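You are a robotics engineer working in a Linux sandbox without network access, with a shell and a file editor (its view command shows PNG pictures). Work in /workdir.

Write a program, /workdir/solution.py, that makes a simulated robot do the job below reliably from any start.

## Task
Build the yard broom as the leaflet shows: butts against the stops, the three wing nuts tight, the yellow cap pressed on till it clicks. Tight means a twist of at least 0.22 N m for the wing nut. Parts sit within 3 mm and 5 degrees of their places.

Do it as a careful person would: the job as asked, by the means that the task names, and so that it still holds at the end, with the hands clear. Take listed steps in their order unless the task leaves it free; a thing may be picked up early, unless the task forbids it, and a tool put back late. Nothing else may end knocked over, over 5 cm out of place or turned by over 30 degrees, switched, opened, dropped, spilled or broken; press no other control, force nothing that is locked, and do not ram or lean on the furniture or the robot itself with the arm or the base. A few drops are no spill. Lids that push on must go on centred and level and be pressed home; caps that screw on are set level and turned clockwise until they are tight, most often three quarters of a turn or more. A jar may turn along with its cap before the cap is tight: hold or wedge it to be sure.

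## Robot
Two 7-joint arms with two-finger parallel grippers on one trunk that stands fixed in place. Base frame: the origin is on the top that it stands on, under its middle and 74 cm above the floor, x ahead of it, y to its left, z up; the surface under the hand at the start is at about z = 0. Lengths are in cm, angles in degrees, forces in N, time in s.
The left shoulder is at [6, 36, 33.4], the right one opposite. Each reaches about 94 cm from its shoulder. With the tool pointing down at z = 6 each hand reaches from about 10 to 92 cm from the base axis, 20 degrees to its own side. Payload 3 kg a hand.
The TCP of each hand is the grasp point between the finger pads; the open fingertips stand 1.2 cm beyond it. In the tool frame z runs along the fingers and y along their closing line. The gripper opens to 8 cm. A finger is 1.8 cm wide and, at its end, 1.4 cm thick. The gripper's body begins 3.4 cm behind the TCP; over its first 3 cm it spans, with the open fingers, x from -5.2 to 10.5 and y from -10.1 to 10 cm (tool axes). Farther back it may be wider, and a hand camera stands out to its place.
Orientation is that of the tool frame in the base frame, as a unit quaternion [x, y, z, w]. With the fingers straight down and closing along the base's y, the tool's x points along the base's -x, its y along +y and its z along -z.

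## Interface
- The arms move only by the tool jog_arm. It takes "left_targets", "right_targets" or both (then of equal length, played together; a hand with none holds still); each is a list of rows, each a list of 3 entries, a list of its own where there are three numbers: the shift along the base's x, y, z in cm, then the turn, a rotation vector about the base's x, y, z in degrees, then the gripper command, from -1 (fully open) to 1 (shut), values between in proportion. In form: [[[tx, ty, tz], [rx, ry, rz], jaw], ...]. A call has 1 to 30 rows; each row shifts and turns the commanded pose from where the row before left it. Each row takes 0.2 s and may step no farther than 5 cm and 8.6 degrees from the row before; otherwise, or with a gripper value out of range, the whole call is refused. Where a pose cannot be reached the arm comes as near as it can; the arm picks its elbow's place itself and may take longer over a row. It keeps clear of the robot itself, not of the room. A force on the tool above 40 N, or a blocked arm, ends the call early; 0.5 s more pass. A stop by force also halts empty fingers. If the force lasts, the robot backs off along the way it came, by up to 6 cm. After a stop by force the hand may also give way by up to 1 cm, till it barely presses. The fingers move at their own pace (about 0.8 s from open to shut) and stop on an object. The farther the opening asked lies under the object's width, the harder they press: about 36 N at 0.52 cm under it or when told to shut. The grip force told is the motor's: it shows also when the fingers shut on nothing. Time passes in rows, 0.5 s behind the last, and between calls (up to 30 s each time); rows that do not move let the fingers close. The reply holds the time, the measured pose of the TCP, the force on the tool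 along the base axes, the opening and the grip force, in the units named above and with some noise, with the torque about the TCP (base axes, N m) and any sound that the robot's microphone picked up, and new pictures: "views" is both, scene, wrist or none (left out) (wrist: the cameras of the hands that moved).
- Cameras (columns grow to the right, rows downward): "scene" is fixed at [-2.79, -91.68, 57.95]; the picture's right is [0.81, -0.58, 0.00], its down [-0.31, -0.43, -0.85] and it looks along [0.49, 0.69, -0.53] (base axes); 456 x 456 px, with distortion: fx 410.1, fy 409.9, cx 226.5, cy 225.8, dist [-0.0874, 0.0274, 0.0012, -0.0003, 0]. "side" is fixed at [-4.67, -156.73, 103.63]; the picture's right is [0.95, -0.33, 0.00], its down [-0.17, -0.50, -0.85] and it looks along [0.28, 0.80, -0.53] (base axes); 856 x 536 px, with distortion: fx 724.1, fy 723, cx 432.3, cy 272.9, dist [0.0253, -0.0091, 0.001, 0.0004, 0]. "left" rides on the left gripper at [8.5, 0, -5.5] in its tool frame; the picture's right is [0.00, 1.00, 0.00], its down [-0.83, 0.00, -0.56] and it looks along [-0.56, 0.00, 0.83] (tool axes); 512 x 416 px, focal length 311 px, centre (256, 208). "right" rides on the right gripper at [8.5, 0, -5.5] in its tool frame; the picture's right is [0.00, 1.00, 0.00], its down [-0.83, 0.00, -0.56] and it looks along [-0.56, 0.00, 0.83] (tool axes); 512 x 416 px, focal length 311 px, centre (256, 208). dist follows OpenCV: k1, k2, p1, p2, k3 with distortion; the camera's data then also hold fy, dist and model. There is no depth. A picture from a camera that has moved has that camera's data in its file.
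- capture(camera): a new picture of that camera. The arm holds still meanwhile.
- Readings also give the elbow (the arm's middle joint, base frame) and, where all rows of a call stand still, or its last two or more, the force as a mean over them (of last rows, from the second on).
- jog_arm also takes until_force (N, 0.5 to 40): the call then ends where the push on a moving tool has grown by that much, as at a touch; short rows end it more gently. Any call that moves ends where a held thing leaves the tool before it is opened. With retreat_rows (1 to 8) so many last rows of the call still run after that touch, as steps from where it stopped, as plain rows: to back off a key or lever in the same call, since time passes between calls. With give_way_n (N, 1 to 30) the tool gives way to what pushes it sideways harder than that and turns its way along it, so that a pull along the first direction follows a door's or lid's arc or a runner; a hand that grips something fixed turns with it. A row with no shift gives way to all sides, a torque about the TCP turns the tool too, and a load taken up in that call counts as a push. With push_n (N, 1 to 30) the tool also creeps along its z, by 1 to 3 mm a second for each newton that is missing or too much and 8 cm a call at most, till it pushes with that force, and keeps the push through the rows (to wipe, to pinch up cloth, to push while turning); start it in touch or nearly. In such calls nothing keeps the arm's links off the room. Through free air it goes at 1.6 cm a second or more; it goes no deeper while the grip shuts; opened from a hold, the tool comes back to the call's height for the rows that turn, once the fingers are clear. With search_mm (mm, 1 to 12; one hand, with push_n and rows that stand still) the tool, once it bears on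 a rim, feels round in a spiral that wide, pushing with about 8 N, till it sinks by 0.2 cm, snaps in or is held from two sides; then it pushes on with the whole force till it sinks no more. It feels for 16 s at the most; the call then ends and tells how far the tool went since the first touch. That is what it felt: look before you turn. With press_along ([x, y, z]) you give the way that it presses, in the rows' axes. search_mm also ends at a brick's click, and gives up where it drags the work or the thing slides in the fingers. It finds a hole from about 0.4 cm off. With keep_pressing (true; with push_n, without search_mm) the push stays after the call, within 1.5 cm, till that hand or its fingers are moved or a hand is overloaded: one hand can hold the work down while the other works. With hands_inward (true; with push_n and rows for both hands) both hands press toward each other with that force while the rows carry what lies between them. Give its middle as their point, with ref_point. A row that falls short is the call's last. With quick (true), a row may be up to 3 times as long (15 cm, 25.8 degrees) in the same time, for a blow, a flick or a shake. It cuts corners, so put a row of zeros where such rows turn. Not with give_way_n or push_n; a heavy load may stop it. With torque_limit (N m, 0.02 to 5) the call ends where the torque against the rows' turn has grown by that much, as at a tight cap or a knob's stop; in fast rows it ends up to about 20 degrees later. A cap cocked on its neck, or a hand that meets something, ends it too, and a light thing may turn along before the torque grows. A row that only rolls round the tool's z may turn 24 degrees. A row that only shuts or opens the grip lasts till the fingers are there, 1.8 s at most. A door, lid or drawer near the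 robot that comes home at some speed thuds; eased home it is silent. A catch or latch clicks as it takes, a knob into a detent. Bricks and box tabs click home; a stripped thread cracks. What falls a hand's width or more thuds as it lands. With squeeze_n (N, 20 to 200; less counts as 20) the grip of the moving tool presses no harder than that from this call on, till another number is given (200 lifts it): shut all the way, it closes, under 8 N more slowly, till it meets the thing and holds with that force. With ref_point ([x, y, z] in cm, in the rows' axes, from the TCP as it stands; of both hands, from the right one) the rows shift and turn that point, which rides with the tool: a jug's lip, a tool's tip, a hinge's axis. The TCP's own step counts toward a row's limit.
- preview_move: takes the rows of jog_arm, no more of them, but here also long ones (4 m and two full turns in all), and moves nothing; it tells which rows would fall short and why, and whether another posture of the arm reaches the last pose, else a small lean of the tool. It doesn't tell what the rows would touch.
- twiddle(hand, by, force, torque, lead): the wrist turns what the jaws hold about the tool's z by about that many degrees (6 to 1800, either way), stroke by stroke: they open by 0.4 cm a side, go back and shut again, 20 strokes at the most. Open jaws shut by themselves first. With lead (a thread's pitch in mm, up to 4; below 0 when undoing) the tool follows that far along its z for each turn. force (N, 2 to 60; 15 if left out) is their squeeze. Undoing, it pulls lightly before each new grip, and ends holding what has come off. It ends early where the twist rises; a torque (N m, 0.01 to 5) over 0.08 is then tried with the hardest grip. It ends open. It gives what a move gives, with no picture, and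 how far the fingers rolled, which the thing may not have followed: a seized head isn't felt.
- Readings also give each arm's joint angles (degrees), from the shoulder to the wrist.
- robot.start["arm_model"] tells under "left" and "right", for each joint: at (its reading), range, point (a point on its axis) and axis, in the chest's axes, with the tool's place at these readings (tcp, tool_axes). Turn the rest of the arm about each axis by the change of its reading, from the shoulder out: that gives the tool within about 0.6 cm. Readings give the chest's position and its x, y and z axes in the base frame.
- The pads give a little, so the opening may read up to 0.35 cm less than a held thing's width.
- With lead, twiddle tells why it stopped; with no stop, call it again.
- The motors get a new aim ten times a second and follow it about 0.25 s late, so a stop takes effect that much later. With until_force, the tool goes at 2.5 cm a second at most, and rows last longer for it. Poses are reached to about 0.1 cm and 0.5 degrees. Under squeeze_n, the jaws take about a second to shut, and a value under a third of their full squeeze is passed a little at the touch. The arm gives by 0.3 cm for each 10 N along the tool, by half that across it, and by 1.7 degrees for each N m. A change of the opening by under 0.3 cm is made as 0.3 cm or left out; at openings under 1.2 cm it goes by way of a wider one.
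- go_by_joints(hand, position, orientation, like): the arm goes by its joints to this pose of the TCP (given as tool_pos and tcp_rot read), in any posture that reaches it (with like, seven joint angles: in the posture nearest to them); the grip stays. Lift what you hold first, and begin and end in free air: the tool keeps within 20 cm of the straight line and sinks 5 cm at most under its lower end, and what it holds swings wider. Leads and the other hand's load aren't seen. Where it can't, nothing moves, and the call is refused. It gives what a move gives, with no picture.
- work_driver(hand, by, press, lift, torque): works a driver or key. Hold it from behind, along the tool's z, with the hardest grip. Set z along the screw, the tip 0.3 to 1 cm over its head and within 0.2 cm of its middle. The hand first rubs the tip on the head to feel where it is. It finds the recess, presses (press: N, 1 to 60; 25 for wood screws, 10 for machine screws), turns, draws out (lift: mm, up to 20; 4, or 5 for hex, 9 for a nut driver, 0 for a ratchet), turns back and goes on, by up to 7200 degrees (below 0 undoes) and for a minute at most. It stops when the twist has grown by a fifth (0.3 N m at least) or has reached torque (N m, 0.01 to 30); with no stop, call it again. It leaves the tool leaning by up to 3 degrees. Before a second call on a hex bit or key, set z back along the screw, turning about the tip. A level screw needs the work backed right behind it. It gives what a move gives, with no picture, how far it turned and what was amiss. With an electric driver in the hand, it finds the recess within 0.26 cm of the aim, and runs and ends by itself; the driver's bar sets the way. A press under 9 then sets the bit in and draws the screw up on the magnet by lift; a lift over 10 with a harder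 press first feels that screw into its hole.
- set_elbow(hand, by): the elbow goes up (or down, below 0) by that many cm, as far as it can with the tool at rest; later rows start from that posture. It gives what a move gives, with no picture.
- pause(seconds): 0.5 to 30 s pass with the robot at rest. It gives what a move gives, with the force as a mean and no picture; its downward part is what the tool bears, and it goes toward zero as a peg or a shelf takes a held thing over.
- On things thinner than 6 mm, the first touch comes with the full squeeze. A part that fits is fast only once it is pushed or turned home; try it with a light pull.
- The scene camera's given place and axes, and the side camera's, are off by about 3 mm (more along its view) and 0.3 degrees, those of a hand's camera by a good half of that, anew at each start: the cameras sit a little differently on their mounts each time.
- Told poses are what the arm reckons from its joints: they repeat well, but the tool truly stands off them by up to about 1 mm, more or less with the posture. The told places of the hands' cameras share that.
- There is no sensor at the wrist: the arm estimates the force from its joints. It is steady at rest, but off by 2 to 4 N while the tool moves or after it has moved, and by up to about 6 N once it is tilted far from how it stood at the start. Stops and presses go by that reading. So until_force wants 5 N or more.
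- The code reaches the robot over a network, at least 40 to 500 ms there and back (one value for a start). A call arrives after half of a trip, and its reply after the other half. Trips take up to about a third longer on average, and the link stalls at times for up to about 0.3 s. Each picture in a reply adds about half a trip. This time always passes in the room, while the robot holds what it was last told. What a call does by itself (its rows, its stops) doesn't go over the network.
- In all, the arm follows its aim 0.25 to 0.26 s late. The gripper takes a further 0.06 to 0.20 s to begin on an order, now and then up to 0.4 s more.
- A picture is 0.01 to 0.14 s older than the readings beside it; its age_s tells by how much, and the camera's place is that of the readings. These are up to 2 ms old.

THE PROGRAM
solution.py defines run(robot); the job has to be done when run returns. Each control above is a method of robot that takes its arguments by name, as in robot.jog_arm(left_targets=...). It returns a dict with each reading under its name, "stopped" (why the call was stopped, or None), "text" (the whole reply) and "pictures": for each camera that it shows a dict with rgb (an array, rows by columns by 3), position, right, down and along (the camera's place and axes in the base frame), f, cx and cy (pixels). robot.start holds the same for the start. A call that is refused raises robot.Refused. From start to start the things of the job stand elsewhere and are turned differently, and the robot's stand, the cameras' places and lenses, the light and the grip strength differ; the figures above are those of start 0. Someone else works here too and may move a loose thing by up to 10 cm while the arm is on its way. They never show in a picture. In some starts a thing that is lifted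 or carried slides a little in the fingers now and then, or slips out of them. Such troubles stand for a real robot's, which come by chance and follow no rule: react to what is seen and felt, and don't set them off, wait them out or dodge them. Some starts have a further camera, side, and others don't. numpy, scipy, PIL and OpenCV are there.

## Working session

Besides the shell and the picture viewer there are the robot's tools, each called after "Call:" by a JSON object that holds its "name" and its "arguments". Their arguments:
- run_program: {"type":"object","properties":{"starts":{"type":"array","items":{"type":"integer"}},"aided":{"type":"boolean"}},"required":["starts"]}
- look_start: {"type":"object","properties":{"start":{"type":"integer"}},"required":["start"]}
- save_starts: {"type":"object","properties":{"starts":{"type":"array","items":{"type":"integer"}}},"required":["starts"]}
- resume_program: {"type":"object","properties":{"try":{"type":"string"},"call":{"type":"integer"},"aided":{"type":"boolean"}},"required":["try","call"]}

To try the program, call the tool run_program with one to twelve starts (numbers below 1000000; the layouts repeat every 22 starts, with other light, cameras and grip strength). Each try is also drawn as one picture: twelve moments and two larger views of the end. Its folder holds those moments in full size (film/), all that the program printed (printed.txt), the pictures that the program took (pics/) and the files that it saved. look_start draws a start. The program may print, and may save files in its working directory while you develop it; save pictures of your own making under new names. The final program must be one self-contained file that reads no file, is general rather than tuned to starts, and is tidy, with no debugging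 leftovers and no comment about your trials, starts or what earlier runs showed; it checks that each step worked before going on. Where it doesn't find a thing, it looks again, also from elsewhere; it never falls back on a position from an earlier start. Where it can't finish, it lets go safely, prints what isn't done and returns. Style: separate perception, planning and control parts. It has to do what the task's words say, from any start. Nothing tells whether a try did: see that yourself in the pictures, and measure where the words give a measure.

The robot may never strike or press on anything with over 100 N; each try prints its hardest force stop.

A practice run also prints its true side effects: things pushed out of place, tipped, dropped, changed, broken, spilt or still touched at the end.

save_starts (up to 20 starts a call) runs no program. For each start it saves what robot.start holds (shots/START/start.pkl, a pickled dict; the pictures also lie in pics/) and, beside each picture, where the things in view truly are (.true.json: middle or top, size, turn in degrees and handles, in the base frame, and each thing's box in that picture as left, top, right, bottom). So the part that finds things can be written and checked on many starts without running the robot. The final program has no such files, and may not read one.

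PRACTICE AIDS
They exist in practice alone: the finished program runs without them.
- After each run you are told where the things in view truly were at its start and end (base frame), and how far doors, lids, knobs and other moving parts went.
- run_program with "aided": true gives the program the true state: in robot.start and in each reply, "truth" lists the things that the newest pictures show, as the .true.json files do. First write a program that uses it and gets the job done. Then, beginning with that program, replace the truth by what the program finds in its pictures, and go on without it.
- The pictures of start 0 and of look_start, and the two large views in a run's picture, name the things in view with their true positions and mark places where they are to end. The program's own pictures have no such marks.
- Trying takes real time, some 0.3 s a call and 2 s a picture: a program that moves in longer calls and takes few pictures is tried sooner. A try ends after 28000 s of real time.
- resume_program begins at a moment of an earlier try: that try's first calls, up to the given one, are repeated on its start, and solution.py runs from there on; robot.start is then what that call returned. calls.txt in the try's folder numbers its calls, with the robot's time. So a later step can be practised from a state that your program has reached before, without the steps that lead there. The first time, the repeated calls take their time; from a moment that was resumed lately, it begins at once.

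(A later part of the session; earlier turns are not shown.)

```bash
cd /workdir; cat src/p10*.py src/p20*.py
```

```text
# ======================================================================================
# Shapes of the things. Each is a function of the eye's place, in the thing's own axes,
# and lists the edges that show from there. The named cue is stronger on an edge's left.
# ======================================================================================

Edge = namedtuple("Edge", "points tangents cue")

# Shell and cover: origin on the underside, x toward the handle.
OUTLINE = np.array([(-7.4, -12), (0.95, -12), (7.4, -2.33), (7.4, 2.33), (0.95, 12), (-7.4, 12)])
STUDS = np.array([(-3.915, 10.61, 0), (-3.915, -10.61, 0), (4.195, 0, 0)])
SHELL_FLOOR, STUD_TOP, THREAD_START, STUD_RADIUS, HOLE_RADIUS = 0.6, 4.8, 4.05, 0.3, 0.35
FAN_CENTRE, FAN_STEP, STOP_RADIUS, STOP_THICK, STOP_TOP = 52.9, 2.37, 53.28, 0.53, 2.19
COVER_THICK, KNOB_X, KNOB_WIDTH, KNOB_TOP = 0.6, -3.915, 2.0, 2.2
# Clamp bar: origin on its top face, y along it. The tray's origin is its middle, x toward the bar.
BAR_HALF, BAR_THICK, BAR_ON_TRAY = (1.3, 11.8), 0.3, (2.94, 0.0, 2.3)
TRAY_HALF, TRAY_TOP = (4.8, 13.5), 0.8
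WASHERS_ON_TRAY = [(-2.7, y, 1.9) for y in (1.5, 6.5, 11.5)]
WASHER_RADIUS, WASHER_THICK = 1.08, 0.2
# Bundle, handle, grip and cap: x along the axis, from the butt, the thick end or the mouth.
BUNDLE_LENGTH, BUTT_RADIUS, TIP_RADIUS, TIE, TIE_RADIUS = 35.0, 0.9, 1.5, (9.5, 11.3), 1.1
HANDLE_LENGTH, HANDLE_STEP, HANDLE_RADIUS, SPIGOT_RADIUS, HANDLE_HOLE = 33.0, 20.0, 1.2, 1.0, 3.1
GRIP_LENGTH, GRIP_RADIUS = 11.0, 1.47
CAP_BODY, CAP_LENGTH, CAP_RADIUS, CAP_DEPTH = 2.3, 4.3, 1.4, 2.0
# Wing nut: origin on its underside, z along the thread, the wings along x.
BOSS_RADIUS, BOSS_HEIGHT, WING_HALF = 0.7, 0.9, 0.14
WING = np.array([(0.7, 0.3), (1.12, 0.5), (1.7, 1.3), (1.65, 1.7), (1.45, 1.9), (1.2, 1.88), (0.87, 1.74),
                 (0.56, 0.9)])
# The leaflet's board: origin at the middle of its foot, x away from the reader.
LEAFLET_HALF, LEAFLET_LEAN = 21.0, 58.0


def line(a, b, count, cue, margin=0.07):
    a, b = np.array(a, float), np.array(b, float)
    share = np.linspace(margin, 1 - margin, count)[:, None]
    return Edge(a + share * (b - a), np.tile(unit(b - a), (count, 1)), cue)


def arc(centre, radius, count, cue, start=0.0, end=360.0, e1=EX, e2=EY):
    angle = np.radians(start + (np.arange(count) + 0.5) / count * (end - start))[:, None]
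    spoke = np.cos(angle) * e1 + np.sin(angle) * e2
    tangent = np.sign(end - start) * (np.cos(angle) * e2 - np.sin(angle) * e1)
    return Edge(np.asarray(centre) + radius * spoke, tangent, cue)


def polygon(corners, z, spacing, cue):
    """The sides of a level polygon whose corners run anticlockwise."""
    return [line((*a, z), (*b, z), max(3, int(np.linalg.norm(b - a) / spacing)), cue)
            for a, b in zip(corners, np.roll(corners, -1, axis=0))]


def rectangle(half_x, half_y, centre=(0, 0)):
    return np.array([(-1, -1), (1, -1), (1, 1), (-1, 1)]) * (half_x, half_y) + centre


def eye_axes(a, axis, eye):
    """Across the axis: the direction to the eye, the one at right angles, and the distance."""
    toward = eye - a - axis * ((eye - a) @ axis)
    return unit(toward), np.cross(axis, unit(toward)), np.linalg.norm(toward)


def flanks(a, b, radius_a, radius_b, eye, count, cue):
    """The two outlines of a round rod from a to b."""
    a, b = np.array(a, float), np.array(b, float)
    near, side, distance = eye_axes(a, unit(b - a), eye)
    lean = min(radius_a / max(distance, 1e-6), 0.95)
    right, left = (lean * near + sign * np.sqrt(1 - lean ** 2) * side for sign in (1, -1))
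    return [line(a + radius_a * right, b + radius_b * right, count, cue),
            line(b + radius_b * left, a + radius_a * left, count, cue)]


def rod_end(centre, outward, radius, eye, count, cue, spread=60.0):
    """The part of a rod's end that stands against the background."""
    centre = np.array(centre, float)
    near, side, _ = eye_axes(centre, outward, eye)
    if (eye - centre) @ outward > 0:
        return arc(centre, radius, count, cue, -spread, spread, -near, -side)
    return arc(centre, radius, count, cue, spread, -spread, near, side)


def stud_edges(eye, foot):
    edges = []
    for stud in STUDS:
        edges += flanks(stud + foot * EZ, stud + (STUD_TOP - 0.1) * EZ, STUD_RADIUS, STUD_RADIUS,
                        eye, 5, "any")
        edges.append(arc(stud + STUD_TOP * EZ, 0.2, 8, "any"))
    return edges


def stud_shape(eye):
    """The end of one stud, from its top: its grey is warmer than the blue of the cover."""
    return (flanks(-1.1 * EZ, -0.1 * EZ, STUD_RADIUS, STUD_RADIUS, eye, 5, "warm")
            + [rod_end(-0.1 * EZ, EZ, STUD_RADIUS, eye, 12, "warm", 85)])


def ring_shape(eye):
    """The rim of a washer that lies on the cover."""
    return [arc((0, 0, 0), WASHER_RADIUS, 36, "blue", 360, 0)]


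def shell_shape(eye):
    edges = polygon(OUTLINE, SHELL_FLOOR, 0.6, "blue")
    for radius in (STOP_RADIUS, STOP_RADIUS - STOP_THICK):
        edges.append(arc((FAN_CENTRE, 0, STOP_TOP), radius, 24, "any", 171, 189))
    for y in (-1.67, -1.29, 1.29, 1.67):
        edges.append(line((1.25, y, 1.88), (7.17, y, 1.88), 8, "any"))
    return edges + stud_edges(eye, 3.0)


def cover_shape(eye):
    holes = [arc(stud + COVER_THICK * EZ, HOLE_RADIUS, 12, "dark") for stud in STUDS]
    return polygon(OUTLINE, COVER_THICK, 0.6, "blue") + holes


def bar_shape(eye):
    holes = [arc((0, stud[1], 0), HOLE_RADIUS, 16, "any") for stud in STUDS[:2]]
    return polygon(rectangle(*BAR_HALF), 0.0, 0.35, "any") + holes


def tray_shape(eye):
    """The three sides that the bar does not hide, and the bar."""
    sides = polygon(rectangle(*TRAY_HALF), TRAY_TOP, 0.4, "warm")
    return sides[:1] + sides[2:] + polygon(rectangle(*BAR_HALF, BAR_ON_TRAY[:2]), BAR_ON_TRAY[2], 0.8, "any")


def washer_shape(eye):
    return [arc(-0.05 * EZ, WASHER_RADIUS, 36, "any"), arc((0, 0, 0), 0.33, 16, "any")]


def bundle_shape(eye):
    """From close by, the stripes of the sticks drown all but the tie. Its ends are less exact than the butt."""
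    start, end = TIE[0] * EX, TIE[1] * EX
    close = np.hypot(eye[1], eye[2]) < 8.0
    tie = (flanks(start, end, TIE_RADIUS, TIE_RADIUS, eye, 12 if close else 4, "green")
           + [rod_end(centre, outward, 1.0, eye, 12 if close else 3, "green", 45)
              for centre, outward in ((start, -EX), (end, EX))])
    if close:
        return tie
    return (tie + flanks((0, 0, 0), start, BUTT_RADIUS, BUTT_RADIUS, eye, 16, "warm")
            + flanks(end, BUNDLE_LENGTH * EX, BUTT_RADIUS, TIP_RADIUS - 0.05, eye, 30, "warm")
            + [rod_end((0, 0, 0), -EX, BUTT_RADIUS, eye, 20, "warm")])


def handle_shape(eye):
    step, end = HANDLE_STEP * EX, HANDLE_LENGTH * EX
    return (flanks((0, 0, 0), step, HANDLE_RADIUS, HANDLE_RADIUS, eye, 36, "warm")
            + flanks(step, end, SPIGOT_RADIUS, SPIGOT_RADIUS, eye, 24, "warm")
            + [rod_end((0, 0, 0), -EX, HANDLE_RADIUS, eye, 8, "warm"),
               rod_end(end, EX, SPIGOT_RADIUS, eye, 8, "warm"),
               arc((HANDLE_HOLE, 0, HANDLE_RADIUS - 0.02), HOLE_RADIUS, 20, "dark")])


def spigot_shape(eye):
    """The end of the handle, which the grip leaves bare."""
    start, end = (HANDLE_LENGTH - CAP_DEPTH + 0.2) * EX, HANDLE_LENGTH * EX
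    return flanks(start, end, SPIGOT_RADIUS, SPIGOT_RADIUS, eye, 14, "warm") + [rod_end(end, EX, SPIGOT_RADIUS, eye, 14, "warm")]


def grip_shape(eye):
    end = GRIP_LENGTH * EX
    return (flanks((0, 0, 0), end, GRIP_RADIUS, GRIP_RADIUS, eye, 24, "dark")
            + [rod_end((0, 0, 0), -EX, GRIP_RADIUS, eye, 12, "dark", 70),
               rod_end(end, EX, GRIP_RADIUS, eye, 12, "dark", 70)])


def cap_shape(eye):
    end = CAP_BODY * EX
    shoulder = rod_end(end, EX, CAP_RADIUS, eye, 12, "yellow", 85)
    beside_loop = np.r_[0:4, 8:12]
    return (flanks((0, 0, 0), end, CAP_RADIUS, CAP_RADIUS, eye, 10, "yellow")
            + [rod_end((0, 0, 0), -EX, CAP_RADIUS, eye, 16, "yellow", 75),
               Edge(shoulder.points[beside_loop], shoulder.tangents[beside_loop], "yellow")])


def nut_shape(eye):
    top = BOSS_HEIGHT * EZ
    edges = flanks((0, 0, 0), top, BOSS_RADIUS, BOSS_RADIUS, eye, 4, "any")
    edges.append(rod_end((0, 0, 0), -EZ, BOSS_RADIUS, eye, 8, "any"))
    if unit(eye)[2] > 0.4:
        edges += [arc(top, BOSS_RADIUS, 20, "any"), arc(top, 0.36, 12, "any")]
    else:
        edges.append(rod_end(top, EZ, BOSS_RADIUS, eye, 6, "any", 45))
    for side in (1, -1):
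        for (xa, za), (xb, zb) in zip(WING, WING[1:]):
            count = max(1, int(np.hypot(xb - xa, zb - za) / 0.16))
            rim_shows = unit(eye) @ unit((side * (zb - za), 0, xa - xb)) > 0.45
            for y in (WING_HALF, -WING_HALF) if rim_shows else (np.copysign(WING_HALF, eye[1]),):
                edges.append(line((side * xa, y, za), (side * xb, y, zb), count, "any", 0.5 / count))
    return edges


def leaflet_shape(eye):
    foot, up = LEAFLET_HALF * EY, 12.0 * (turn(-LEAFLET_LEAN * EY) @ EX)
    return [line(foot, -foot, 40, "light"), line(-foot, up - foot, 14, "light"),
            line(up + foot, foot, 14, "light")]


def pads_shape(opening):
    """The black finger pads as the hand's own camera sees them, in the tool's axes."""
    sides = [((0.85, 0.1, 0.942), (0.85, 0.8, 0.942), 8), ((0.896, 0.94, 0.8), (0.896, 0.94, -0.45), 14),
             ((0.55, 0.842, -0.56), (-0.65, 0.842, -0.56), 10),
             ((-0.85, 0.75, -0.592), (-0.85, 0.15, -0.592), 8), ((-0.85, 0.006, -0.5), (-0.85, 0.006, -0.05), 6)]
    out, mirror = opening / 2 * EY, np.array([1, -1, 1])
    return ([line(b + out, a + out, count, "dark") for a, b, count in sides]
            + [line((a + out) * mirror, (b + out) * mirror, count, "dark") for a, b, count in sides])


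# ======================================================================================
# Perception
# ======================================================================================

CAMERA_MOUNT = Pose((8.5, 0, -5.5), turn(-34.2 * EY) @ turn(90 * EZ))

Fit = namedtuple("Fit", "pose share ends")


class Camera:
    """What is known of one hand camera: how it sits off its told place, and its colour cast."""

    def __init__(self):
        self.offset = Pose()
        self.gains = np.ones(3, np.float32)


class View:
    """One picture of a hand camera, with the poses of the camera and of its tool."""

    def __init__(self, picture, camera, opening):
        u, _, vt = np.linalg.svd(np.column_stack([picture[k] for k in ("right", "down", "along")]))
        told = Pose(picture["position"], u @ vt)
        self.tool = told @ CAMERA_MOUNT.inv()
        self.eye = told @ camera.offset
        self.rgb = np.asarray(picture["rgb"], np.float32) * camera.gains
        self.focal = picture["f"]
        self.centre = np.array([picture["cx"], picture["cy"]]) - 0.5
        self.opening = opening
        self.clear = np.ones(self.rgb.shape[:2], np.uint8)
        self._cues = {}
        self._hide_fingers()

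    def _hide_fingers(self):
        rings = [(1.0, 0.95, -0.06, 1.5), (-0.65, 1.0, -0.06, 1.6), (-0.65, 1.0, 0.7, 1.6), (-4.0, 1.3, 0.2, 3.0)]
        for side in (1, -1):
            for pair in (rings[:2], rings[2:]):
                self.hide(self.tool([(sx * half, side * (self.opening / 2 + y), z)
                                     for z, half, *ys in pair for y in ys for sx in (1, -1)]))

    def outline(self, corners):
        """The pixels that the convex body with these corners covers."""
        hull = cv2.convexHull(np.clip(self.project(corners) * 8, -30000, 30000).astype(np.int32))
        return cv2.fillConvexPoly(np.zeros_like(self.clear), hull, 1, shift=3)

    def hide(self, corners):
        """Leave out of account whatever lies behind the body with these corners."""
        self.clear &= 1 - cv2.dilate(self.outline(corners), np.ones((5, 5)))

    def project(self, points):
        local = (np.asarray(points, float) - self.eye.p) @ self.eye.R
        return local[..., :2] / np.maximum(local[..., 2:], 0.05) * self.focal + self.centre

    def on_level(self, pixels, z):
        """Where the rays of these pixels meet the height z."""
        flat = (np.asarray(pixels, float) - self.centre) / self.focal
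        rays = np.concatenate([flat, np.ones_like(flat[..., :1])], -1) @ self.eye.R.T
        return self.eye.p + rays * (z - self.eye.p[2]) / np.minimum(rays[..., 2:], -1e-3)

    def sample(self, image, pixels, mode=cv2.INTER_LINEAR):
        shape = pixels.shape[:-1]
        flat = np.clip(pixels, -1e4, 1e4).astype(np.float32).reshape(-1, 2)
        grid = np.concatenate([flat, np.zeros((-len(flat) % 1024, 2), np.float32)]).reshape(-1, 1024, 2)
        values = cv2.remap(image, grid, None, mode, borderMode=cv2.BORDER_REPLICATE)
        return values.reshape(-1, *image.shape[2:])[:len(flat)].reshape(*shape, *image.shape[2:])

    def shows(self, pixels, border=3):
        far = np.array(self.clear.shape[::-1]) - 1 - border
        inside = np.all((pixels >= border) & (pixels <= far), axis=-1)
        return inside & (self.sample(self.clear, pixels, cv2.INTER_NEAREST) > 0)

    def cue(self, name):
        """The picture as one number a pixel (three for "any") that marks a kind of surface."""
        if name not in self._cues:
            red, green, blue = np.moveaxis(self.rgb, -1, 0)
            self._cues[name] = np.ascontiguousarray({
                "any": lambda: self.rgb * 0.58,
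                "light": lambda: self.rgb.mean(-1),
                "dark": lambda: -self.rgb.mean(-1),
                "blue": lambda: blue - red,
                "warm": lambda: 90 * np.log((red + 20) / (blue + 20)),
                "green": lambda: 1.5 * green - red - 0.5 * blue,
                "yellow": lambda: (red + green) / 2 - blue,
            }[name](), np.float32)
        return self._cues[name]

    def mask(self, colour):
        """The pixels that have the colour of a kind of thing."""
        if "mask " + colour not in self._cues:
            red, green, blue = np.moveaxis(np.log(cv2.GaussianBlur(self.rgb, (0, 0), 0.8) + 6), -1, 0)
            self._cues["mask " + colour] = (self.clear & {
                "blue": lambda: blue - red > 0.5,
                "green": lambda: (green - red > 0.15) & (green - blue > 0.3),
                "yellow": lambda: (green - blue > 0.72) & (red - green < 0.33) & (red - green > -0.1),
                "warm": lambda: (red - blue > 0.17) & (red - green > 0.02),
                "brown": lambda: (red - blue > 0.42) & (red - green > 0.23),
                "plain": lambda: red - blue < 0.17,
                "pale": lambda: (np.abs(red - blue) < 0.17) & (green > np.median(green) + 0.2),
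                "dusky": lambda: (np.abs(red - blue + 0.15) < 0.4) & (green < np.percentile(green, 70) - 0.45),
                "black": lambda: (np.abs(red - blue) < 0.5) & (green < np.percentile(green, 70) - 0.75),
            }[colour]()).astype(np.uint8)
        return self._cues["mask " + colour]


def gather(edges):
    """One array each for the points, the tangents and the cues of a list of edges."""
    return (np.vstack([e.points for e in edges]), np.vstack([e.tangents for e in edges]),
            np.concatenate([[e.cue] * len(e.points) for e in edges]))


def image_normals(view, points, tangents):
    """The pixels of edge points, and the unit normals there that point to the cue's side."""
    pixels = view.project(points)
    along = unit(view.project(points + 0.01 * tangents) - pixels)
    return pixels, along[..., ::-1] * (1, -1)


def edge_offsets(view, pixels, normals, cue, reach):
    """How far along its normal each point's edge lies in the picture, and how strong it is."""
    steps = np.arange(-reach - 2.0, reach + 2.01, 0.5)
    spots = (pixels[:, None, None] + steps[:, None, None] * normals[:, None, None]
             + np.array([-1.0, 0, 1])[:, None] * (normals[:, ::-1] * (1, -1))[:, None, None])
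    profile = view.sample(view.cue(cue), spots, cv2.INTER_CUBIC).mean(2)
    slope = 2 * ndimage.gaussian_filter1d(profile, 1.5, axis=1, order=1)
    if slope.ndim == 3:
        slope = np.linalg.norm(slope, axis=-1)
    before, here, after = slope[:, :-2], slope[:, 1:-1], slope[:, 2:]
    peaks = np.where((here >= before) & (here > after), here, 0) * np.exp(-0.7 * (steps[1:-1] / reach) ** 2)
    row, best = np.arange(len(pixels)), np.argmax(peaks, 1)
    before, here, after = before[row, best], here[row, best], after[row, best]
    fine = 0.25 * (before - after) / np.minimum(before - 2 * here + after, -1e-6)
    return steps[best + 1] + np.clip(fine, -0.5, 0.5), np.where(peaks[row, best] > 0, here, 0)


def match_edges(shape, pose, view, reach):
    """Per edge point that shows: its offset, its strength, and the offset's gain per change of pose."""
    points, tangents, cues = gather(shape(pose.inv()(view.eye.p)))
    pixels, normals = image_normals(view, pose(points), tangents @ pose.R.T)
    keep = view.shows(pixels)
    points, cues, pixels, normals = points[keep], cues[keep], pixels[keep], normals[keep]
    offsets, strengths = np.zeros((2, len(points)))
    for cue in set(cues):
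        mine = cues == cue
        offsets[mine], strengths[mine] = edge_offsets(view, pixels[mine], normals[mine], cue, reach)
    local = (pose(points) - view.eye.p) @ view.eye.R
    slant = -np.sum(normals * local[:, :2], 1) / local[:, 2]
    per_shift = (np.column_stack([normals, slant]) * view.focal / local[:, 2:]) @ view.eye.R.T @ pose.R
    return offsets, strengths, np.hstack([per_shift, np.radians(np.cross(points, per_shift))])


def fit_pose(shape, guess, views, slack, reaches=(8, 5, 3, 2, 1.5), axes=None):
    """Move a shape from a guessed pose till its edges lie on those of the pictures.

    slack tells how far it may stray along and about the x, y and z of axes (its own, if
    none are given). The fit also tells what share of the edges was met: of all, and of those
    that fix the shape along its x.
    """
    axes = guess if axes is None else axes
    held = axes.inv() @ guess
    lever = np.cross(np.eye(3), held.p).T * np.pi / 180
    basis = np.block([[held.R.T, held.R.T @ lever], [np.zeros((3, 3)), held.R.T]]) * np.asarray(slack, float)
    state, pose = np.zeros(6), guess
    for reach in reaches:
        offsets, strengths, gains = map(np.concatenate, zip(*(match_edges(shape, pose, v, reach) for v in views)))
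        if len(offsets) < 8:
            return Fit(pose, 0.0, 0.0)
        crosswise = np.abs(gains[:, 0]) > np.abs(gains[:, 1])
        trust, gains, step = np.clip((strengths - 1.5) / 4, 0, 1), gains @ basis, np.zeros(6)
        for scale in reach * np.array([1.0, 0.6, 0.4, 0.3, 0.25, 0.25]):
            weights = trust / (1 + ((offsets - gains @ step) / scale) ** 2) ** 2
            step = np.linalg.solve(gains.T * weights @ gains + np.eye(6), gains.T @ (weights * offsets) - state)
        state += step
        pose = axes.varied(state * slack) @ held
    met = (np.abs(offsets - gains @ step) < 1.0) & (strengths > 2.5)
    return Fit(pose, float(met.mean()), float(met[crosswise].mean()) if crosswise.sum() > 3 else 0.3)


def edge_scores(shape, pose, view, shifts, blur):
    """How well a shape's edges are met (0 to 1) for each of many small shifts of one pose."""
    points, tangents, cues = gather(shape(pose.inv()(view.eye.p)))
    pixels, normals = image_normals(view, pose(points), tangents @ pose.R.T)
    pixels = view.project(pose(points) + np.asarray(shifts)[:, None])
    votes = np.zeros(pixels.shape[:2])
    for cue in set(cues):
        mine = cues == cue
        slopes = view.sample(gradient(view, "light" if cue == "any" else cue, blur), pixels[:, mine])
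        across = np.sum(slopes * normals[mine], -1) / np.sqrt(np.sum(slopes ** 2, -1) + (5.0 / blur) ** 2)
        votes[:, mine] = 1.5 * across ** 2 - 0.5 if cue == "any" else across * np.abs(across)
    shown = view.shows(pixels)
    return (votes * shown).sum(1) / np.maximum(shown.sum(1), 0.6 * len(points))


def gradient(view, cue, blur):
    key = f"slope {cue} {blur}"
    if key not in view._cues:
        smooth = cv2.GaussianBlur(view.cue(cue), (0, 0), blur)
        view._cues[key] = np.dstack([cv2.Scharr(smooth, -1, 1, 0), cv2.Scharr(smooth, -1, 0, 1)]) / 32
    return view._cues[key]


def level_shifts(span, step):
    ticks = np.arange(-int(span / step), int(span / step) + 1) * step
    return np.array([(x, y, 0) for x in ticks for y in ticks])


def search_pose(shape, poses, views, shifts, blur=1.5, keep=1):
    """The best few of all these poses under all these shifts."""
    found = []
    for pose in poses:
        scores = sum(edge_scores(shape, pose, view, shifts, blur) for view in views)
        found.append((scores.max(), pose.shifted(shifts[np.argmax(scores)])))
    return [pose for _, pose in sorted(found, key=lambda item: -item[0])[:keep]]


def best_fit(shape, guesses, views, slack, **options):
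    return max((fit_pose(shape, guess, views, slack, **options) for guess in guesses), key=lambda fit: fit.share)


def calibrate(camera, pictures, opening):
    """Take a camera's colour cast from the grey table, and its place from the finger pads."""
    camera.offset, camera.gains = Pose(), np.ones(3, np.float32)
    views = [View(picture, camera, opening) for picture in pictures]
    pixels = np.vstack([view.rgb[view.clear > 0][::7] for view in views]) + 1
    tint = np.median(pixels / pixels.mean(1, keepdims=True), axis=0)
    camera.gains = (1 / tint).astype(np.float32)
    for view in views:
        view.eye = Pose()
        view.clear[:] = 1
    pads = lambda eye: pads_shape(opening)
    shifts, fits = level_shifts(0.64, 0.04), []
    for depth in (-0.5, -0.25, 0.0, 0.25, 0.5):
        tool, = search_pose(pads, [CAMERA_MOUNT.inv().shifted(depth * EZ)], views, shifts, 2.5)
        fits.append(fit_pose(pads, tool, views, (0.3, 0.3, 0.3, 0, 0, 0.2), (6, 4, 3, 2, 1.5, 1.5), Pose(tool.p)))
    best = max(fits, key=lambda fit: fit.share)
    if best.share > 0.5:
        camera.offset = CAMERA_MOUNT.inv() @ best.pose.inv()
    return best.share
```

```bash
cd /workdir; cat src/p30*.py
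```

```text
TABLE = np.array([(-6.0, -85.0), (84.0, 100.0)])
# How far a fit may stray, in shift and turn, by what the thing lies on.
ON_TABLE, RAISED, FALLEN = (1, 1, 0.02, 0, 0, 4), (1, 1, 0.2, 0.7, 0.7, 4), (1, 1, 0.5, 3, 3, 4)
FINE = (4, 3, 2, 1.5)
BUNDLE_REST = Pose(BUTT_RADIUS * EZ, turn(-1.0 * EY))


class TopView:
    """Pictures laid together as if seen from straight above, true at the height z."""

    def __init__(self, views, z, step=0.4):
        corners = np.vstack([view.on_level([(0, 0), (511, 0), (0, 415), (511, 415)], 0.0) for view in views])
        low, high = np.clip([corners[:, :2].min(0), corners[:, :2].max(0)], *TABLE)
        xs, ys = (np.arange(a, b + 2 * step, step) for a, b in zip(low, high))
        self.views, self.step = views, step
        self.points = np.stack(np.meshgrid(xs, ys, [z]), -1)[:, :, 0]
        self.pixels = [view.project(self.points) for view in views]
        self.shown = np.array([view.shows(pixels) for view, pixels in zip(views, self.pixels)])

    def mean(self, image_of):
        """Per cell, the mean over the views that show it; zero where none does."""
        values = [view.sample(np.float32(image_of(view)), pixels) for view, pixels in zip(self.views, self.pixels)]
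        return np.float32((values * self.shown).sum(0) / np.maximum(self.shown.sum(0), 1))

    def evidence(self, colour):
        return self.mean(lambda view: 2.0 * view.mask(colour) - 1)

    def peaks(self, scores, least, apart, most=16):
        """The cells with the highest scores, best first, none closer to another than apart."""
        scores, found = scores.copy(), []
        while scores.max() > least and len(found) < most:
            cell = np.unravel_index(np.argmax(scores), scores.shape)
            found.append(cell)
            scores[np.linalg.norm(self.points - self.points[cell], axis=-1) < apart] = -1
        return found

    def matches(self, stencil, yaws, least, apart):
        """Poses where a stencil fits. It lists (colour, polygon of that colour, polygon of its surround)."""
        size = int(max(np.linalg.norm(outer, axis=1).max() for _, _, outer in stencil) / self.step) + 1
        maps = [self.evidence(colour) for colour, _, _ in stencil]
        best, best_yaw = np.full((2, *maps[0].shape), -1.0)
        for yaw in yaws:
            scores, to_cells = 0, turn(yaw * EZ)[:2, :2].T / self.step
            for evidence, (_, *polygons) in zip(maps, stencil):
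                inner, outer = (cv2.fillPoly(np.zeros((2 * size + 1, 2 * size + 1), np.float32),
                                             [np.int32(16 * (corners @ to_cells + size))], 1.0, shift=4)
                                for corners in polygons)
                ring = outer * (1 - inner)
                kernel = (inner / inner.sum() - ring / ring.sum()) / (2 * len(stencil))
                scores = scores + cv2.filter2D(evidence, -1, kernel, borderType=cv2.BORDER_CONSTANT)
            best_yaw[scores > best] = yaw
            best = np.maximum(best, scores)
        return [Pose(self.points[cell], turn(best_yaw[cell] * EZ)) for cell in self.peaks(best, least, apart)]


def good(fits, share):
    """The poses of the fits that meet this share of their edges, best first."""
    return [fit.pose for fit in sorted(fits, key=lambda fit: -fit.share) if fit.share > share]


def half_turned(pose, length=0.0):
    """The pose end for end, of a thing that reaches this far along its x."""
    return pose @ Pose.flat(length, 0, 0, 180)


def is_upright(pose, axis):
    return pose.R[2, axis] > 0.7


def standing(point, yaw=0.0):
    """The pose of a grip or cap that stands on its mouth."""
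    return Pose(point, turn(yaw * EZ) @ turn(-90 * EY))


def lying_nut(middle, yaw, roll=0.0):
    """The pose of a nut on its side, with its thread along yaw."""
    return Pose(middle, turn(yaw * EZ) @ turn(90 * EY) @ turn((90 + roll) * EZ)) @ Pose(-0.95 * EZ)


def fit_fallen(shape, guess, views, middle):
    """The best fit, with its height and tilt left free, of a thing that may lie on top of others."""
    centre = guess(middle)
    toward = views[-1].eye.p - centre
    lifts = np.outer((0.0, 1.0, 2.0, 3.2), toward / toward[2])
    return max((fit_pose(shape, guess.shifted(lift), views, FALLEN, (12, 8, 5, 3, 2, 1.5), Pose(centre + lift, guess.R))
                for lift in lifts), key=lambda fit: fit.share)


def fit_lying(shape, guess, views, middle=(0, 0, 0), slack=ON_TABLE):
    """The fit of a thing that lies flat or else, where that fits far better, on top of other things."""
    flat = fit_pose(shape, guess, views, slack)
    if flat.share > 0.65 or len(views) > 3:
        return flat
    return max(flat, fit_fallen(shape, guess, views, middle), key=lambda fit: fit.share + 0.12 * (fit is flat))


def within(corners, points):
    """Which of these points lie in a convex polygon whose corners run anticlockwise."""
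    sides, offsets = np.roll(corners, -1, axis=0) - corners, np.asarray(points)[..., None, :2] - corners
    return np.all(sides[:, 0] * offsets[..., 1] > sides[:, 1] * offsets[..., 0], axis=-1)


def share_of(colour, points, views):
    """The share of these points that the views show in this colour."""
    votes = np.concatenate([view.sample(view.mask(colour), view.project(points))[view.shows(view.project(points))]
                            for view in views])
    return float(votes.mean()) if len(votes) else 0.0


def has_ribs(pose, views):
    """Tell a shell from a cover by how much the picture varies where the ribs are."""
    spots = pose([(x, side * y, 1.2) for x in np.arange(-6.6, -1, 0.4) for y in np.arange(6.6, 9, 0.1)
                  for side in (1, -1)])
    slopes = [0.0]
    for view in views:
        pixels = view.project(spots)
        slope = np.linalg.norm(view.sample(gradient(view, "light", 1.0), pixels), axis=-1)
        slopes.extend((slope / (view.sample(view.cue("light"), pixels) + 1))[view.shows(pixels)])
    return np.median(slopes) > 0.021


def find_plates(views, ribbed):
    stencil = [("blue", OUTLINE * 0.97, OUTLINE * (1.3, 1.2))]
    fits = [fit_lying(shell_shape if ribbed else cover_shape, guess.shifted(-SHELL_FLOOR * EZ), views)
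            for guess in TopView(views, SHELL_FLOOR).matches(stencil, range(0, 360, 6), 0.5, 14)]
    return [pose for pose in good(fits, 0.3) if has_ribs(pose, views) == ribbed]


def find_shells(views):
    return find_plates(views, True)


def find_covers(views):
    return find_plates(views, False)


def find_trays(views):
    """The tray shows as the strip of light wood beside the bar."""
    stencil = [("warm", rectangle(3.0, 13.3), rectangle(4.8, 15.0))]
    fits = [best_fit(tray_shape, [pose @ Pose((1.6, 0, -TRAY_TOP)) for pose in (strip, half_turned(strip))],
                     views, ON_TABLE)
            for strip in TopView(views, TRAY_TOP).matches(stencil, range(0, 180, 4), 0.45, 10)[:5]]
    wood = np.array([(x, y, TRAY_TOP) for x in (-4.3, -0.5, 0.5) for y in range(-12, 13)])
    return [pose for pose in good(fits, 0.4)
            if share_of("warm", pose(wood), views) - share_of("brown", pose(wood), views) > 0.45][:1]


def find_bars(views):
    """The bar shows as a strip that lacks the colour of the tray, or is lighter than the table."""
    fits = []
    for colour, z in (("plain", BAR_ON_TRAY[2]), ("pale", BAR_THICK), ("pale", BAR_ON_TRAY[2])):
        stencil = [(colour, rectangle(1.1, 11.6), rectangle(2.6, 13.0))]
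        fits += [fit_lying(bar_shape, guess, views, slack=(1, 1, 0.3, 0, 0, 4))
                 for guess in TopView(views, z).matches(stencil, range(0, 180, 3), 0.35, 8)[:4]]
    return good(fits, 0.65)[:1]


def on_its_tie(fit, views):
    """A fit of a bundle slid along to where the tie shows, for the sticks look alike all along."""
    xs = np.arange(-1.0, 22.0, 0.1)
    ridge, green = fit.pose([[(x, y, 0.9) for y in (-0.4, 0, 0.4)] for x in xs]), 0
    for view in views:
        green = green + view.sample(np.float32(view.mask("green")), view.project(ridge)).mean(1) * view.shows(view.project(ridge[:, 1]))
    green = ndimage.uniform_filter1d(green, 17)
    if green.max() < 0.3:
        hidden = not any(view.shows(view.project(fit.pose([(x, 0, 1.0) for x in TIE]))).all() for view in views)
        return fit._replace(share=fit.share * hidden)
    off = xs[np.argmax(green)] - np.mean(TIE)
    return fit if abs(off) < 0.6 else fit._replace(pose=fit.pose @ Pose(off * EX))


def find_bundles(views):
    tie = np.mean(TIE)
    body = np.array([(0, -0.8), (11, -0.8), (35, -1.3), (35, 1.3), (11, 0.8), (0, 0.8)]) - (tie, 0)
    stencil = [("green", rectangle(0.7, 0.8), rectangle(2.0, 1.0)),
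               ("warm", body, rectangle(19.0, 2.0, (BUNDLE_LENGTH / 2 - tie, 0)))]
    rest = Pose((-tie, 0, -1.4)) @ BUNDLE_REST
    return good([on_its_tie(fit_lying(bundle_shape, guess @ rest, views, tie * EX, (1, 0.5, 0.02, 0, 0, 2)), views)
                 for guess in TopView(views, 1.4).matches(stencil, range(0, 360, 3), 0.4, 1.8)], 0.35)


def find_handles(views):
    stencil = [("brown", rectangle(16.3, 0.9), rectangle(18.0, 2.6))]
    guesses = [guess @ Pose(-HANDLE_LENGTH / 2 * EX)
               for guess in TopView(views, HANDLE_RADIUS).matches(stencil, range(0, 180, 3), 0.4, 6)[:4]]
    guesses += [half_turned(guess, HANDLE_LENGTH) for guess in guesses]
    fits = [fit_lying(handle_shape, guess, views, HANDLE_LENGTH / 2 * EX) for guess in guesses]
    return good([fit._replace(share=0.75 * fit.share + 0.25 * fit.ends) for fit in fits], 0.48)[:1]


def grip_contrast(pose, views):
    """How much darker a grip at this pose is than what lies beside it, as a logarithm."""
    contrasts = []
    for view in views:
        side = eye_axes(pose.p, pose.R[:, 0], view.eye.p)[1]
        pixels = view.project(pose(np.outer(np.arange(1, 11), EX)) + np.outer((-0.8, 0, 0.8, -2.1, 2.1), side)[:, None])
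        shades = np.log(view.sample(view.cue("light"), pixels) + 6)[:, view.shows(pixels).all(0)]
        contrasts.extend(shades[3:].mean(0) - np.median(shades[:3], axis=0))
    return np.median(contrasts) if contrasts else 0.0


def find_grips(views):
    """A standing grip is dark at every height over one spot; a lying one is a dark strip."""
    layers, fits = [TopView(views, z) for z in (GRIP_RADIUS, 4.0, 6.5, 9.5)], []
    for colour in ("black", "dusky"):
        top, dark = layers[0], sum(layer.evidence(colour) for layer in layers) / len(layers)
        guesses = [standing(top.points[cell] * (1, 1, 0))
                   for cell in top.peaks(cv2.blur(dark, (5, 5)) - cv2.blur(dark, (17, 17)), 0.4, 3.0, 10)]
        guesses += [guess @ Pose(-GRIP_LENGTH / 2 * EX) for guess in
                    top.matches([(colour, rectangle(5.3, 1.2), rectangle(7.0, 3.0))], range(0, 180, 4), 0.45, 6)[:6]]
        for guess in guesses:
            guess, = search_pose(grip_shape, [guess], views, level_shifts(1.2, 0.2), 2.0)
            fits.append(fit_pose(grip_shape, guess, views, (0.02, 1, 1, 0, 0, 0)) if is_upright(guess, 0)
                        else fit_lying(grip_shape, guess, views, GRIP_LENGTH / 2 * EX))
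    return good([fit._replace(share=0.55 * fit.share + 0.25 * fit.ends + 0.3 * min(grip_contrast(fit.pose, views), 0.7))
                 for fit in fits], 0.6)[:1]


def cap_overlap(pose, views):
    """How well a cap's body is filled with yellow, less the yellow that even its loop leaves out."""
    body = np.vstack([arc(x * EX, CAP_RADIUS, 16, "", e1=EY, e2=EZ).points for x in (0, CAP_BODY)])
    loop = np.vstack([arc(3.3 * EX, 1.0, 12, "", e2=across).points for across in (EY, EZ)])
    scores = []
    for view in views:
        if view.shows(view.project(pose(body))).all():
            inside, allowed, near = (view.outline(pose(points)) for points in (body, loop, body * 3 - (2.3, 0, 0)))
            yellow = view.mask("yellow")
            scores.append(((yellow & inside).sum() - (yellow & near & ~(inside | allowed)).sum()) / inside.sum())
    return np.mean(scores) if scores else 0.0


def find_caps(views):
    top, fits = TopView(views, CAP_RADIUS, 0.25), []
    for cell in top.peaks(cv2.blur(top.evidence("yellow"), (9, 9)), 0.3, 5.0, 4):
        middle = top.points[cell]
        tries = [fit_pose(cap_shape, standing(middle * (1, 1, 0)), views, (0.02, 0.5, 0.5, 0, 0, 0))]
        tries += [fit_pose(cap_shape, Pose(middle, turn(yaw * EZ)) @ Pose(-1.4 * EX), views, (0.5, 0.5, 0.02, 0, 0, 15))
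                  for yaw in range(0, 360, 30)]
        fits.append(max(tries, key=lambda fit: fit.share + 3 * cap_overlap(fit.pose, views)))
    return good(fits, 0.5)[:1]


def specks(view):
    """How much a picture varies both ways, round each pixel that has no colour."""
    shade = cv2.GaussianBlur(np.log(view.cue("light") + 15), (0, 0), 1.0)
    across, down = cv2.Scharr(shade, -1, 1, 0) / 32, cv2.Scharr(shade, -1, 0, 1) / 32
    coloured = view.mask("blue") | view.mask("green") | view.mask("yellow")
    grey = cv2.erode(view.clear & ~coloured, np.ones((5, 5))) * cv2.dilate(view.mask("plain"), np.ones((3, 3)))
    spread = 0.8 * view.focal / view.eye.p[2]
    a, b, c = (cv2.GaussianBlur(product * grey, (0, 0), spread) for product in (across ** 2, across * down, down ** 2))
    return np.sqrt(np.maximum((a + c) / 2 - np.hypot((a - c) / 2, b), 0) * spread / 6)


def find_specks(views, vacant):
    """Spots where small metal parts may lie, the likeliest first; vacant tells which points count."""
    top = TopView(views, 1.0, 0.3)
    scores = top.mean(specks)
    likely = scores > 0.012
    scores[likely] *= vacant(top.points[likely])
    scores *= scores >= cv2.dilate(scores, np.ones((7, 7)))
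    return [top.points[cell] for cell in top.peaks(scores, 0.012, 2.5, 8)]


def find_blots(views, cover):
    """Spots where something that is not blue lies on the cover, which is at this pose."""
    top = TopView(views, cover.p[2] + COVER_THICK + 0.3, 0.2)
    scores = cv2.blur(np.float32((top.evidence("blue") < 0) & within(OUTLINE * 0.98, cover.inv()(top.points))), (7, 7))
    return [top.points[cell] for cell in top.peaks(scores, 0.45, 2.0, 6)]


def likeness(shape, fit, core, views):
    """A fit of a metal part, its share weighed by how well the edges' directions agree and its core is grey."""
    agreement = np.mean([edge_scores(shape, fit.pose, view, [(0, 0, 0)], 1.5)[0] for view in views])
    return fit._replace(share=(fit.share + agreement) / 2 * share_of("plain", fit.pose(core), views))


def fit_nut(spot, floor, views):
    """The best fit of a nut that stands or lies near this spot, on a floor of this height."""
    upright = [Pose.flat(*spot[:2], floor, yaw) for yaw in range(0, 180, 6)]
    lying = [lying_nut((*spot[:2], floor + BOSS_RADIUS), yaw, roll) for yaw in range(0, 360, 15) for roll in (-16, 0, 16)]
    core = [(side * x, y, z) for side in (1, -1) for x, y, z in
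            ((0.35, 0.35, 0.85), (0.35, -0.35, 0.85), (0.9, 0, 0.8), (1.1, 0, 1.1), (1.3, 0, 1.4), (1.3, 0, 1.7))]
    return max((likeness(nut_shape, fit_pose(nut_shape, guess, views, slack, FINE), core, views)
                for poses, slack in ((upright, (0.2, 0.2, 0.02, 0, 0, 6)), (lying, (0.2, 0.05, 0.2, 2, 6, 8)))
                for guess in search_pose(nut_shape, poses, views, level_shifts(1.4, 0.1), keep=4)),
               key=lambda fit: fit.share)


def fit_washer(spot, floor, views):
    """The best fit of a washer near this spot: on a floor of this height, on a rest of the tray, or leaning."""
    flat = [Pose((*spot[:2], z)) for z in (floor + WASHER_THICK, max(floor + WASHER_THICK, WASHERS_ON_TRAY[0][2]))]
    tilted = [Pose((*spot[:2], floor + 0.15 + np.sin(np.radians(tilt))), turn(yaw * EZ) @ turn(tilt * EY))
              for tilt in (22, 40) for yaw in range(0, 360, 30)]
    core, best = arc((0, 0, 0), 0.75, 12, "").points, Fit(flat[0], 0.0, 0.0)
    for poses, slack in ((flat, (0.3, 0.3, 0.02, 0, 0, 0)), (tilted, (0.3, 0.3, 0.1, 6, 6, 0))):
        for guess in search_pose(washer_shape, poses, views, level_shifts(1.4, 0.1), keep=2) if best.share < 0.62 else ():
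            fit = likeness(washer_shape, fit_pose(washer_shape, guess, views, slack, FINE), core, views)
            best = max(best, fit, key=lambda fit: fit.share)
    return best


def fit_from_above(shape, point, view):
    """The best fit of a small round shape near this point."""
    guesses = search_pose(shape, [Pose(point)], [view], level_shifts(0.8, 0.05), 2.0)
    return best_fit(shape, guesses, [view], (0.2, 0.2, 0.3, 0, 0, 0), reaches=FINE)


def butt_gap(pose, view):
    """How far a bundle lies from this pose against the stop; None if it does not show in that groove."""
    gaps = np.arange(-2.0, 5.0, 0.05)
    ridge = pose([[(x, y, 0.8) for y in (-0.3, 0, 0.3)] for x in gaps])
    wood = view.sample(np.float32(view.mask("warm")), view.project(ridge)).mean(1)
    butt = gaps[np.argmax(np.cumsum((wood - 0.5)[::-1])[::-1])]
    fit = fit_pose(bundle_shape, pose @ Pose(butt * EX), [view], (0.2, 0.3, 0.05, 0, 0.2, 1), (6, 4, 3, 2, 1.5))
    gap, aside, _ = pose.inv()(fit.pose.p)
    return gap if fit.share > 0.3 and abs(aside) < 0.4 and -0.3 < gap < 4.0 else None


def fit_spigot(handle, view):
    """The best fit of the handle, which can have swung about its stud, to a view of its end."""
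    guesses = search_pose(spigot_shape, [handle], [view], level_shifts(1.5, 0.05) @ handle.R.T * (1, 1, 0), 2.0)
    end = fit_pose(spigot_shape, guesses[0], [view], (0.3, 0.3, 0.15, 0, 0, 0), (9, 6, 4, 3, 2, 1.5))
    tip, along = end.pose(HANDLE_LENGTH * EX), unit(end.pose(HANDLE_LENGTH * EX) - handle.p)
    return end._replace(pose=Pose(tip, swing(handle.R[:, 0], along) @ handle.R) @ Pose(-HANDLE_LENGTH * EX))


def fit_on_handle(shape, seat, view):
    """The best fit of a grip or cap that has been started on the handle, and is to go on to this seat."""
    guesses = search_pose(shape, [seat], [view], np.outer(np.arange(-0.5, 12.5, 0.1), seat.R[:, 0]), 2.0)
    return best_fit(shape, guesses, [view], (0.3, 0.3, 0.1, 0, 0, 1))


def wing_yaw(point, view):
    """The heading of the wings of a nut that stands at this point."""
    guesses = search_pose(nut_shape, [Pose(point, turn(yaw * EZ)) for yaw in range(0, 180, 4)], [view],
                          level_shifts(0.1, 0.1), keep=3)
    return best_fit(nut_shape, guesses, [view], (0.1, 0.1, 0.1, 0, 0, 4), reaches=FINE).pose.yaw


def find_leaflets(views):
    """The leaflet stands beyond the parts: first the line of its foot, then its place along that."""
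    top = TopView(views, 0.0)
    feet = top.matches([("pale", rectangle(1.0, 15.0, (1.0, 0)), rectangle(2.0, 15.0))], range(-20, 21, 2), 0.25, 12)
    fits = []
    for foot in [foot for foot in feet if foot.p[0] > 45][:3]:
        foot = fit_pose(leaflet_shape, foot, views, (1, 0, 0, 0, 0, 3)).pose
        foot, = search_pose(leaflet_shape, [foot], views, np.outer(np.arange(-25, 25, 0.2), foot.R[:, 1]), 2.0)
        fits.append(fit_pose(leaflet_shape, foot, views, ON_TABLE))
    return good(fits, 0.35)[:1]


def find_wall(views, beyond):
    """The y at which the table ends on the left: where the pictures grow lighter all along x."""
    top = TopView(views, 0.0)
    rise = top.mean(lambda view: np.roll(view.cue("light"), -4, 1) / (np.roll(view.cue("light"), 4, 1) + 1) - 1)
    xs, ys = top.points[0, :, 0], top.points[:, 0, 1]
    rise = np.abs(np.median(rise[:, (xs > 25) & (xs < 75)], axis=1)) * (ys > beyond)
    return ys[np.argmax(rise)] - 1.5 if rise.max() > 0.08 else beyond + 6.0
```

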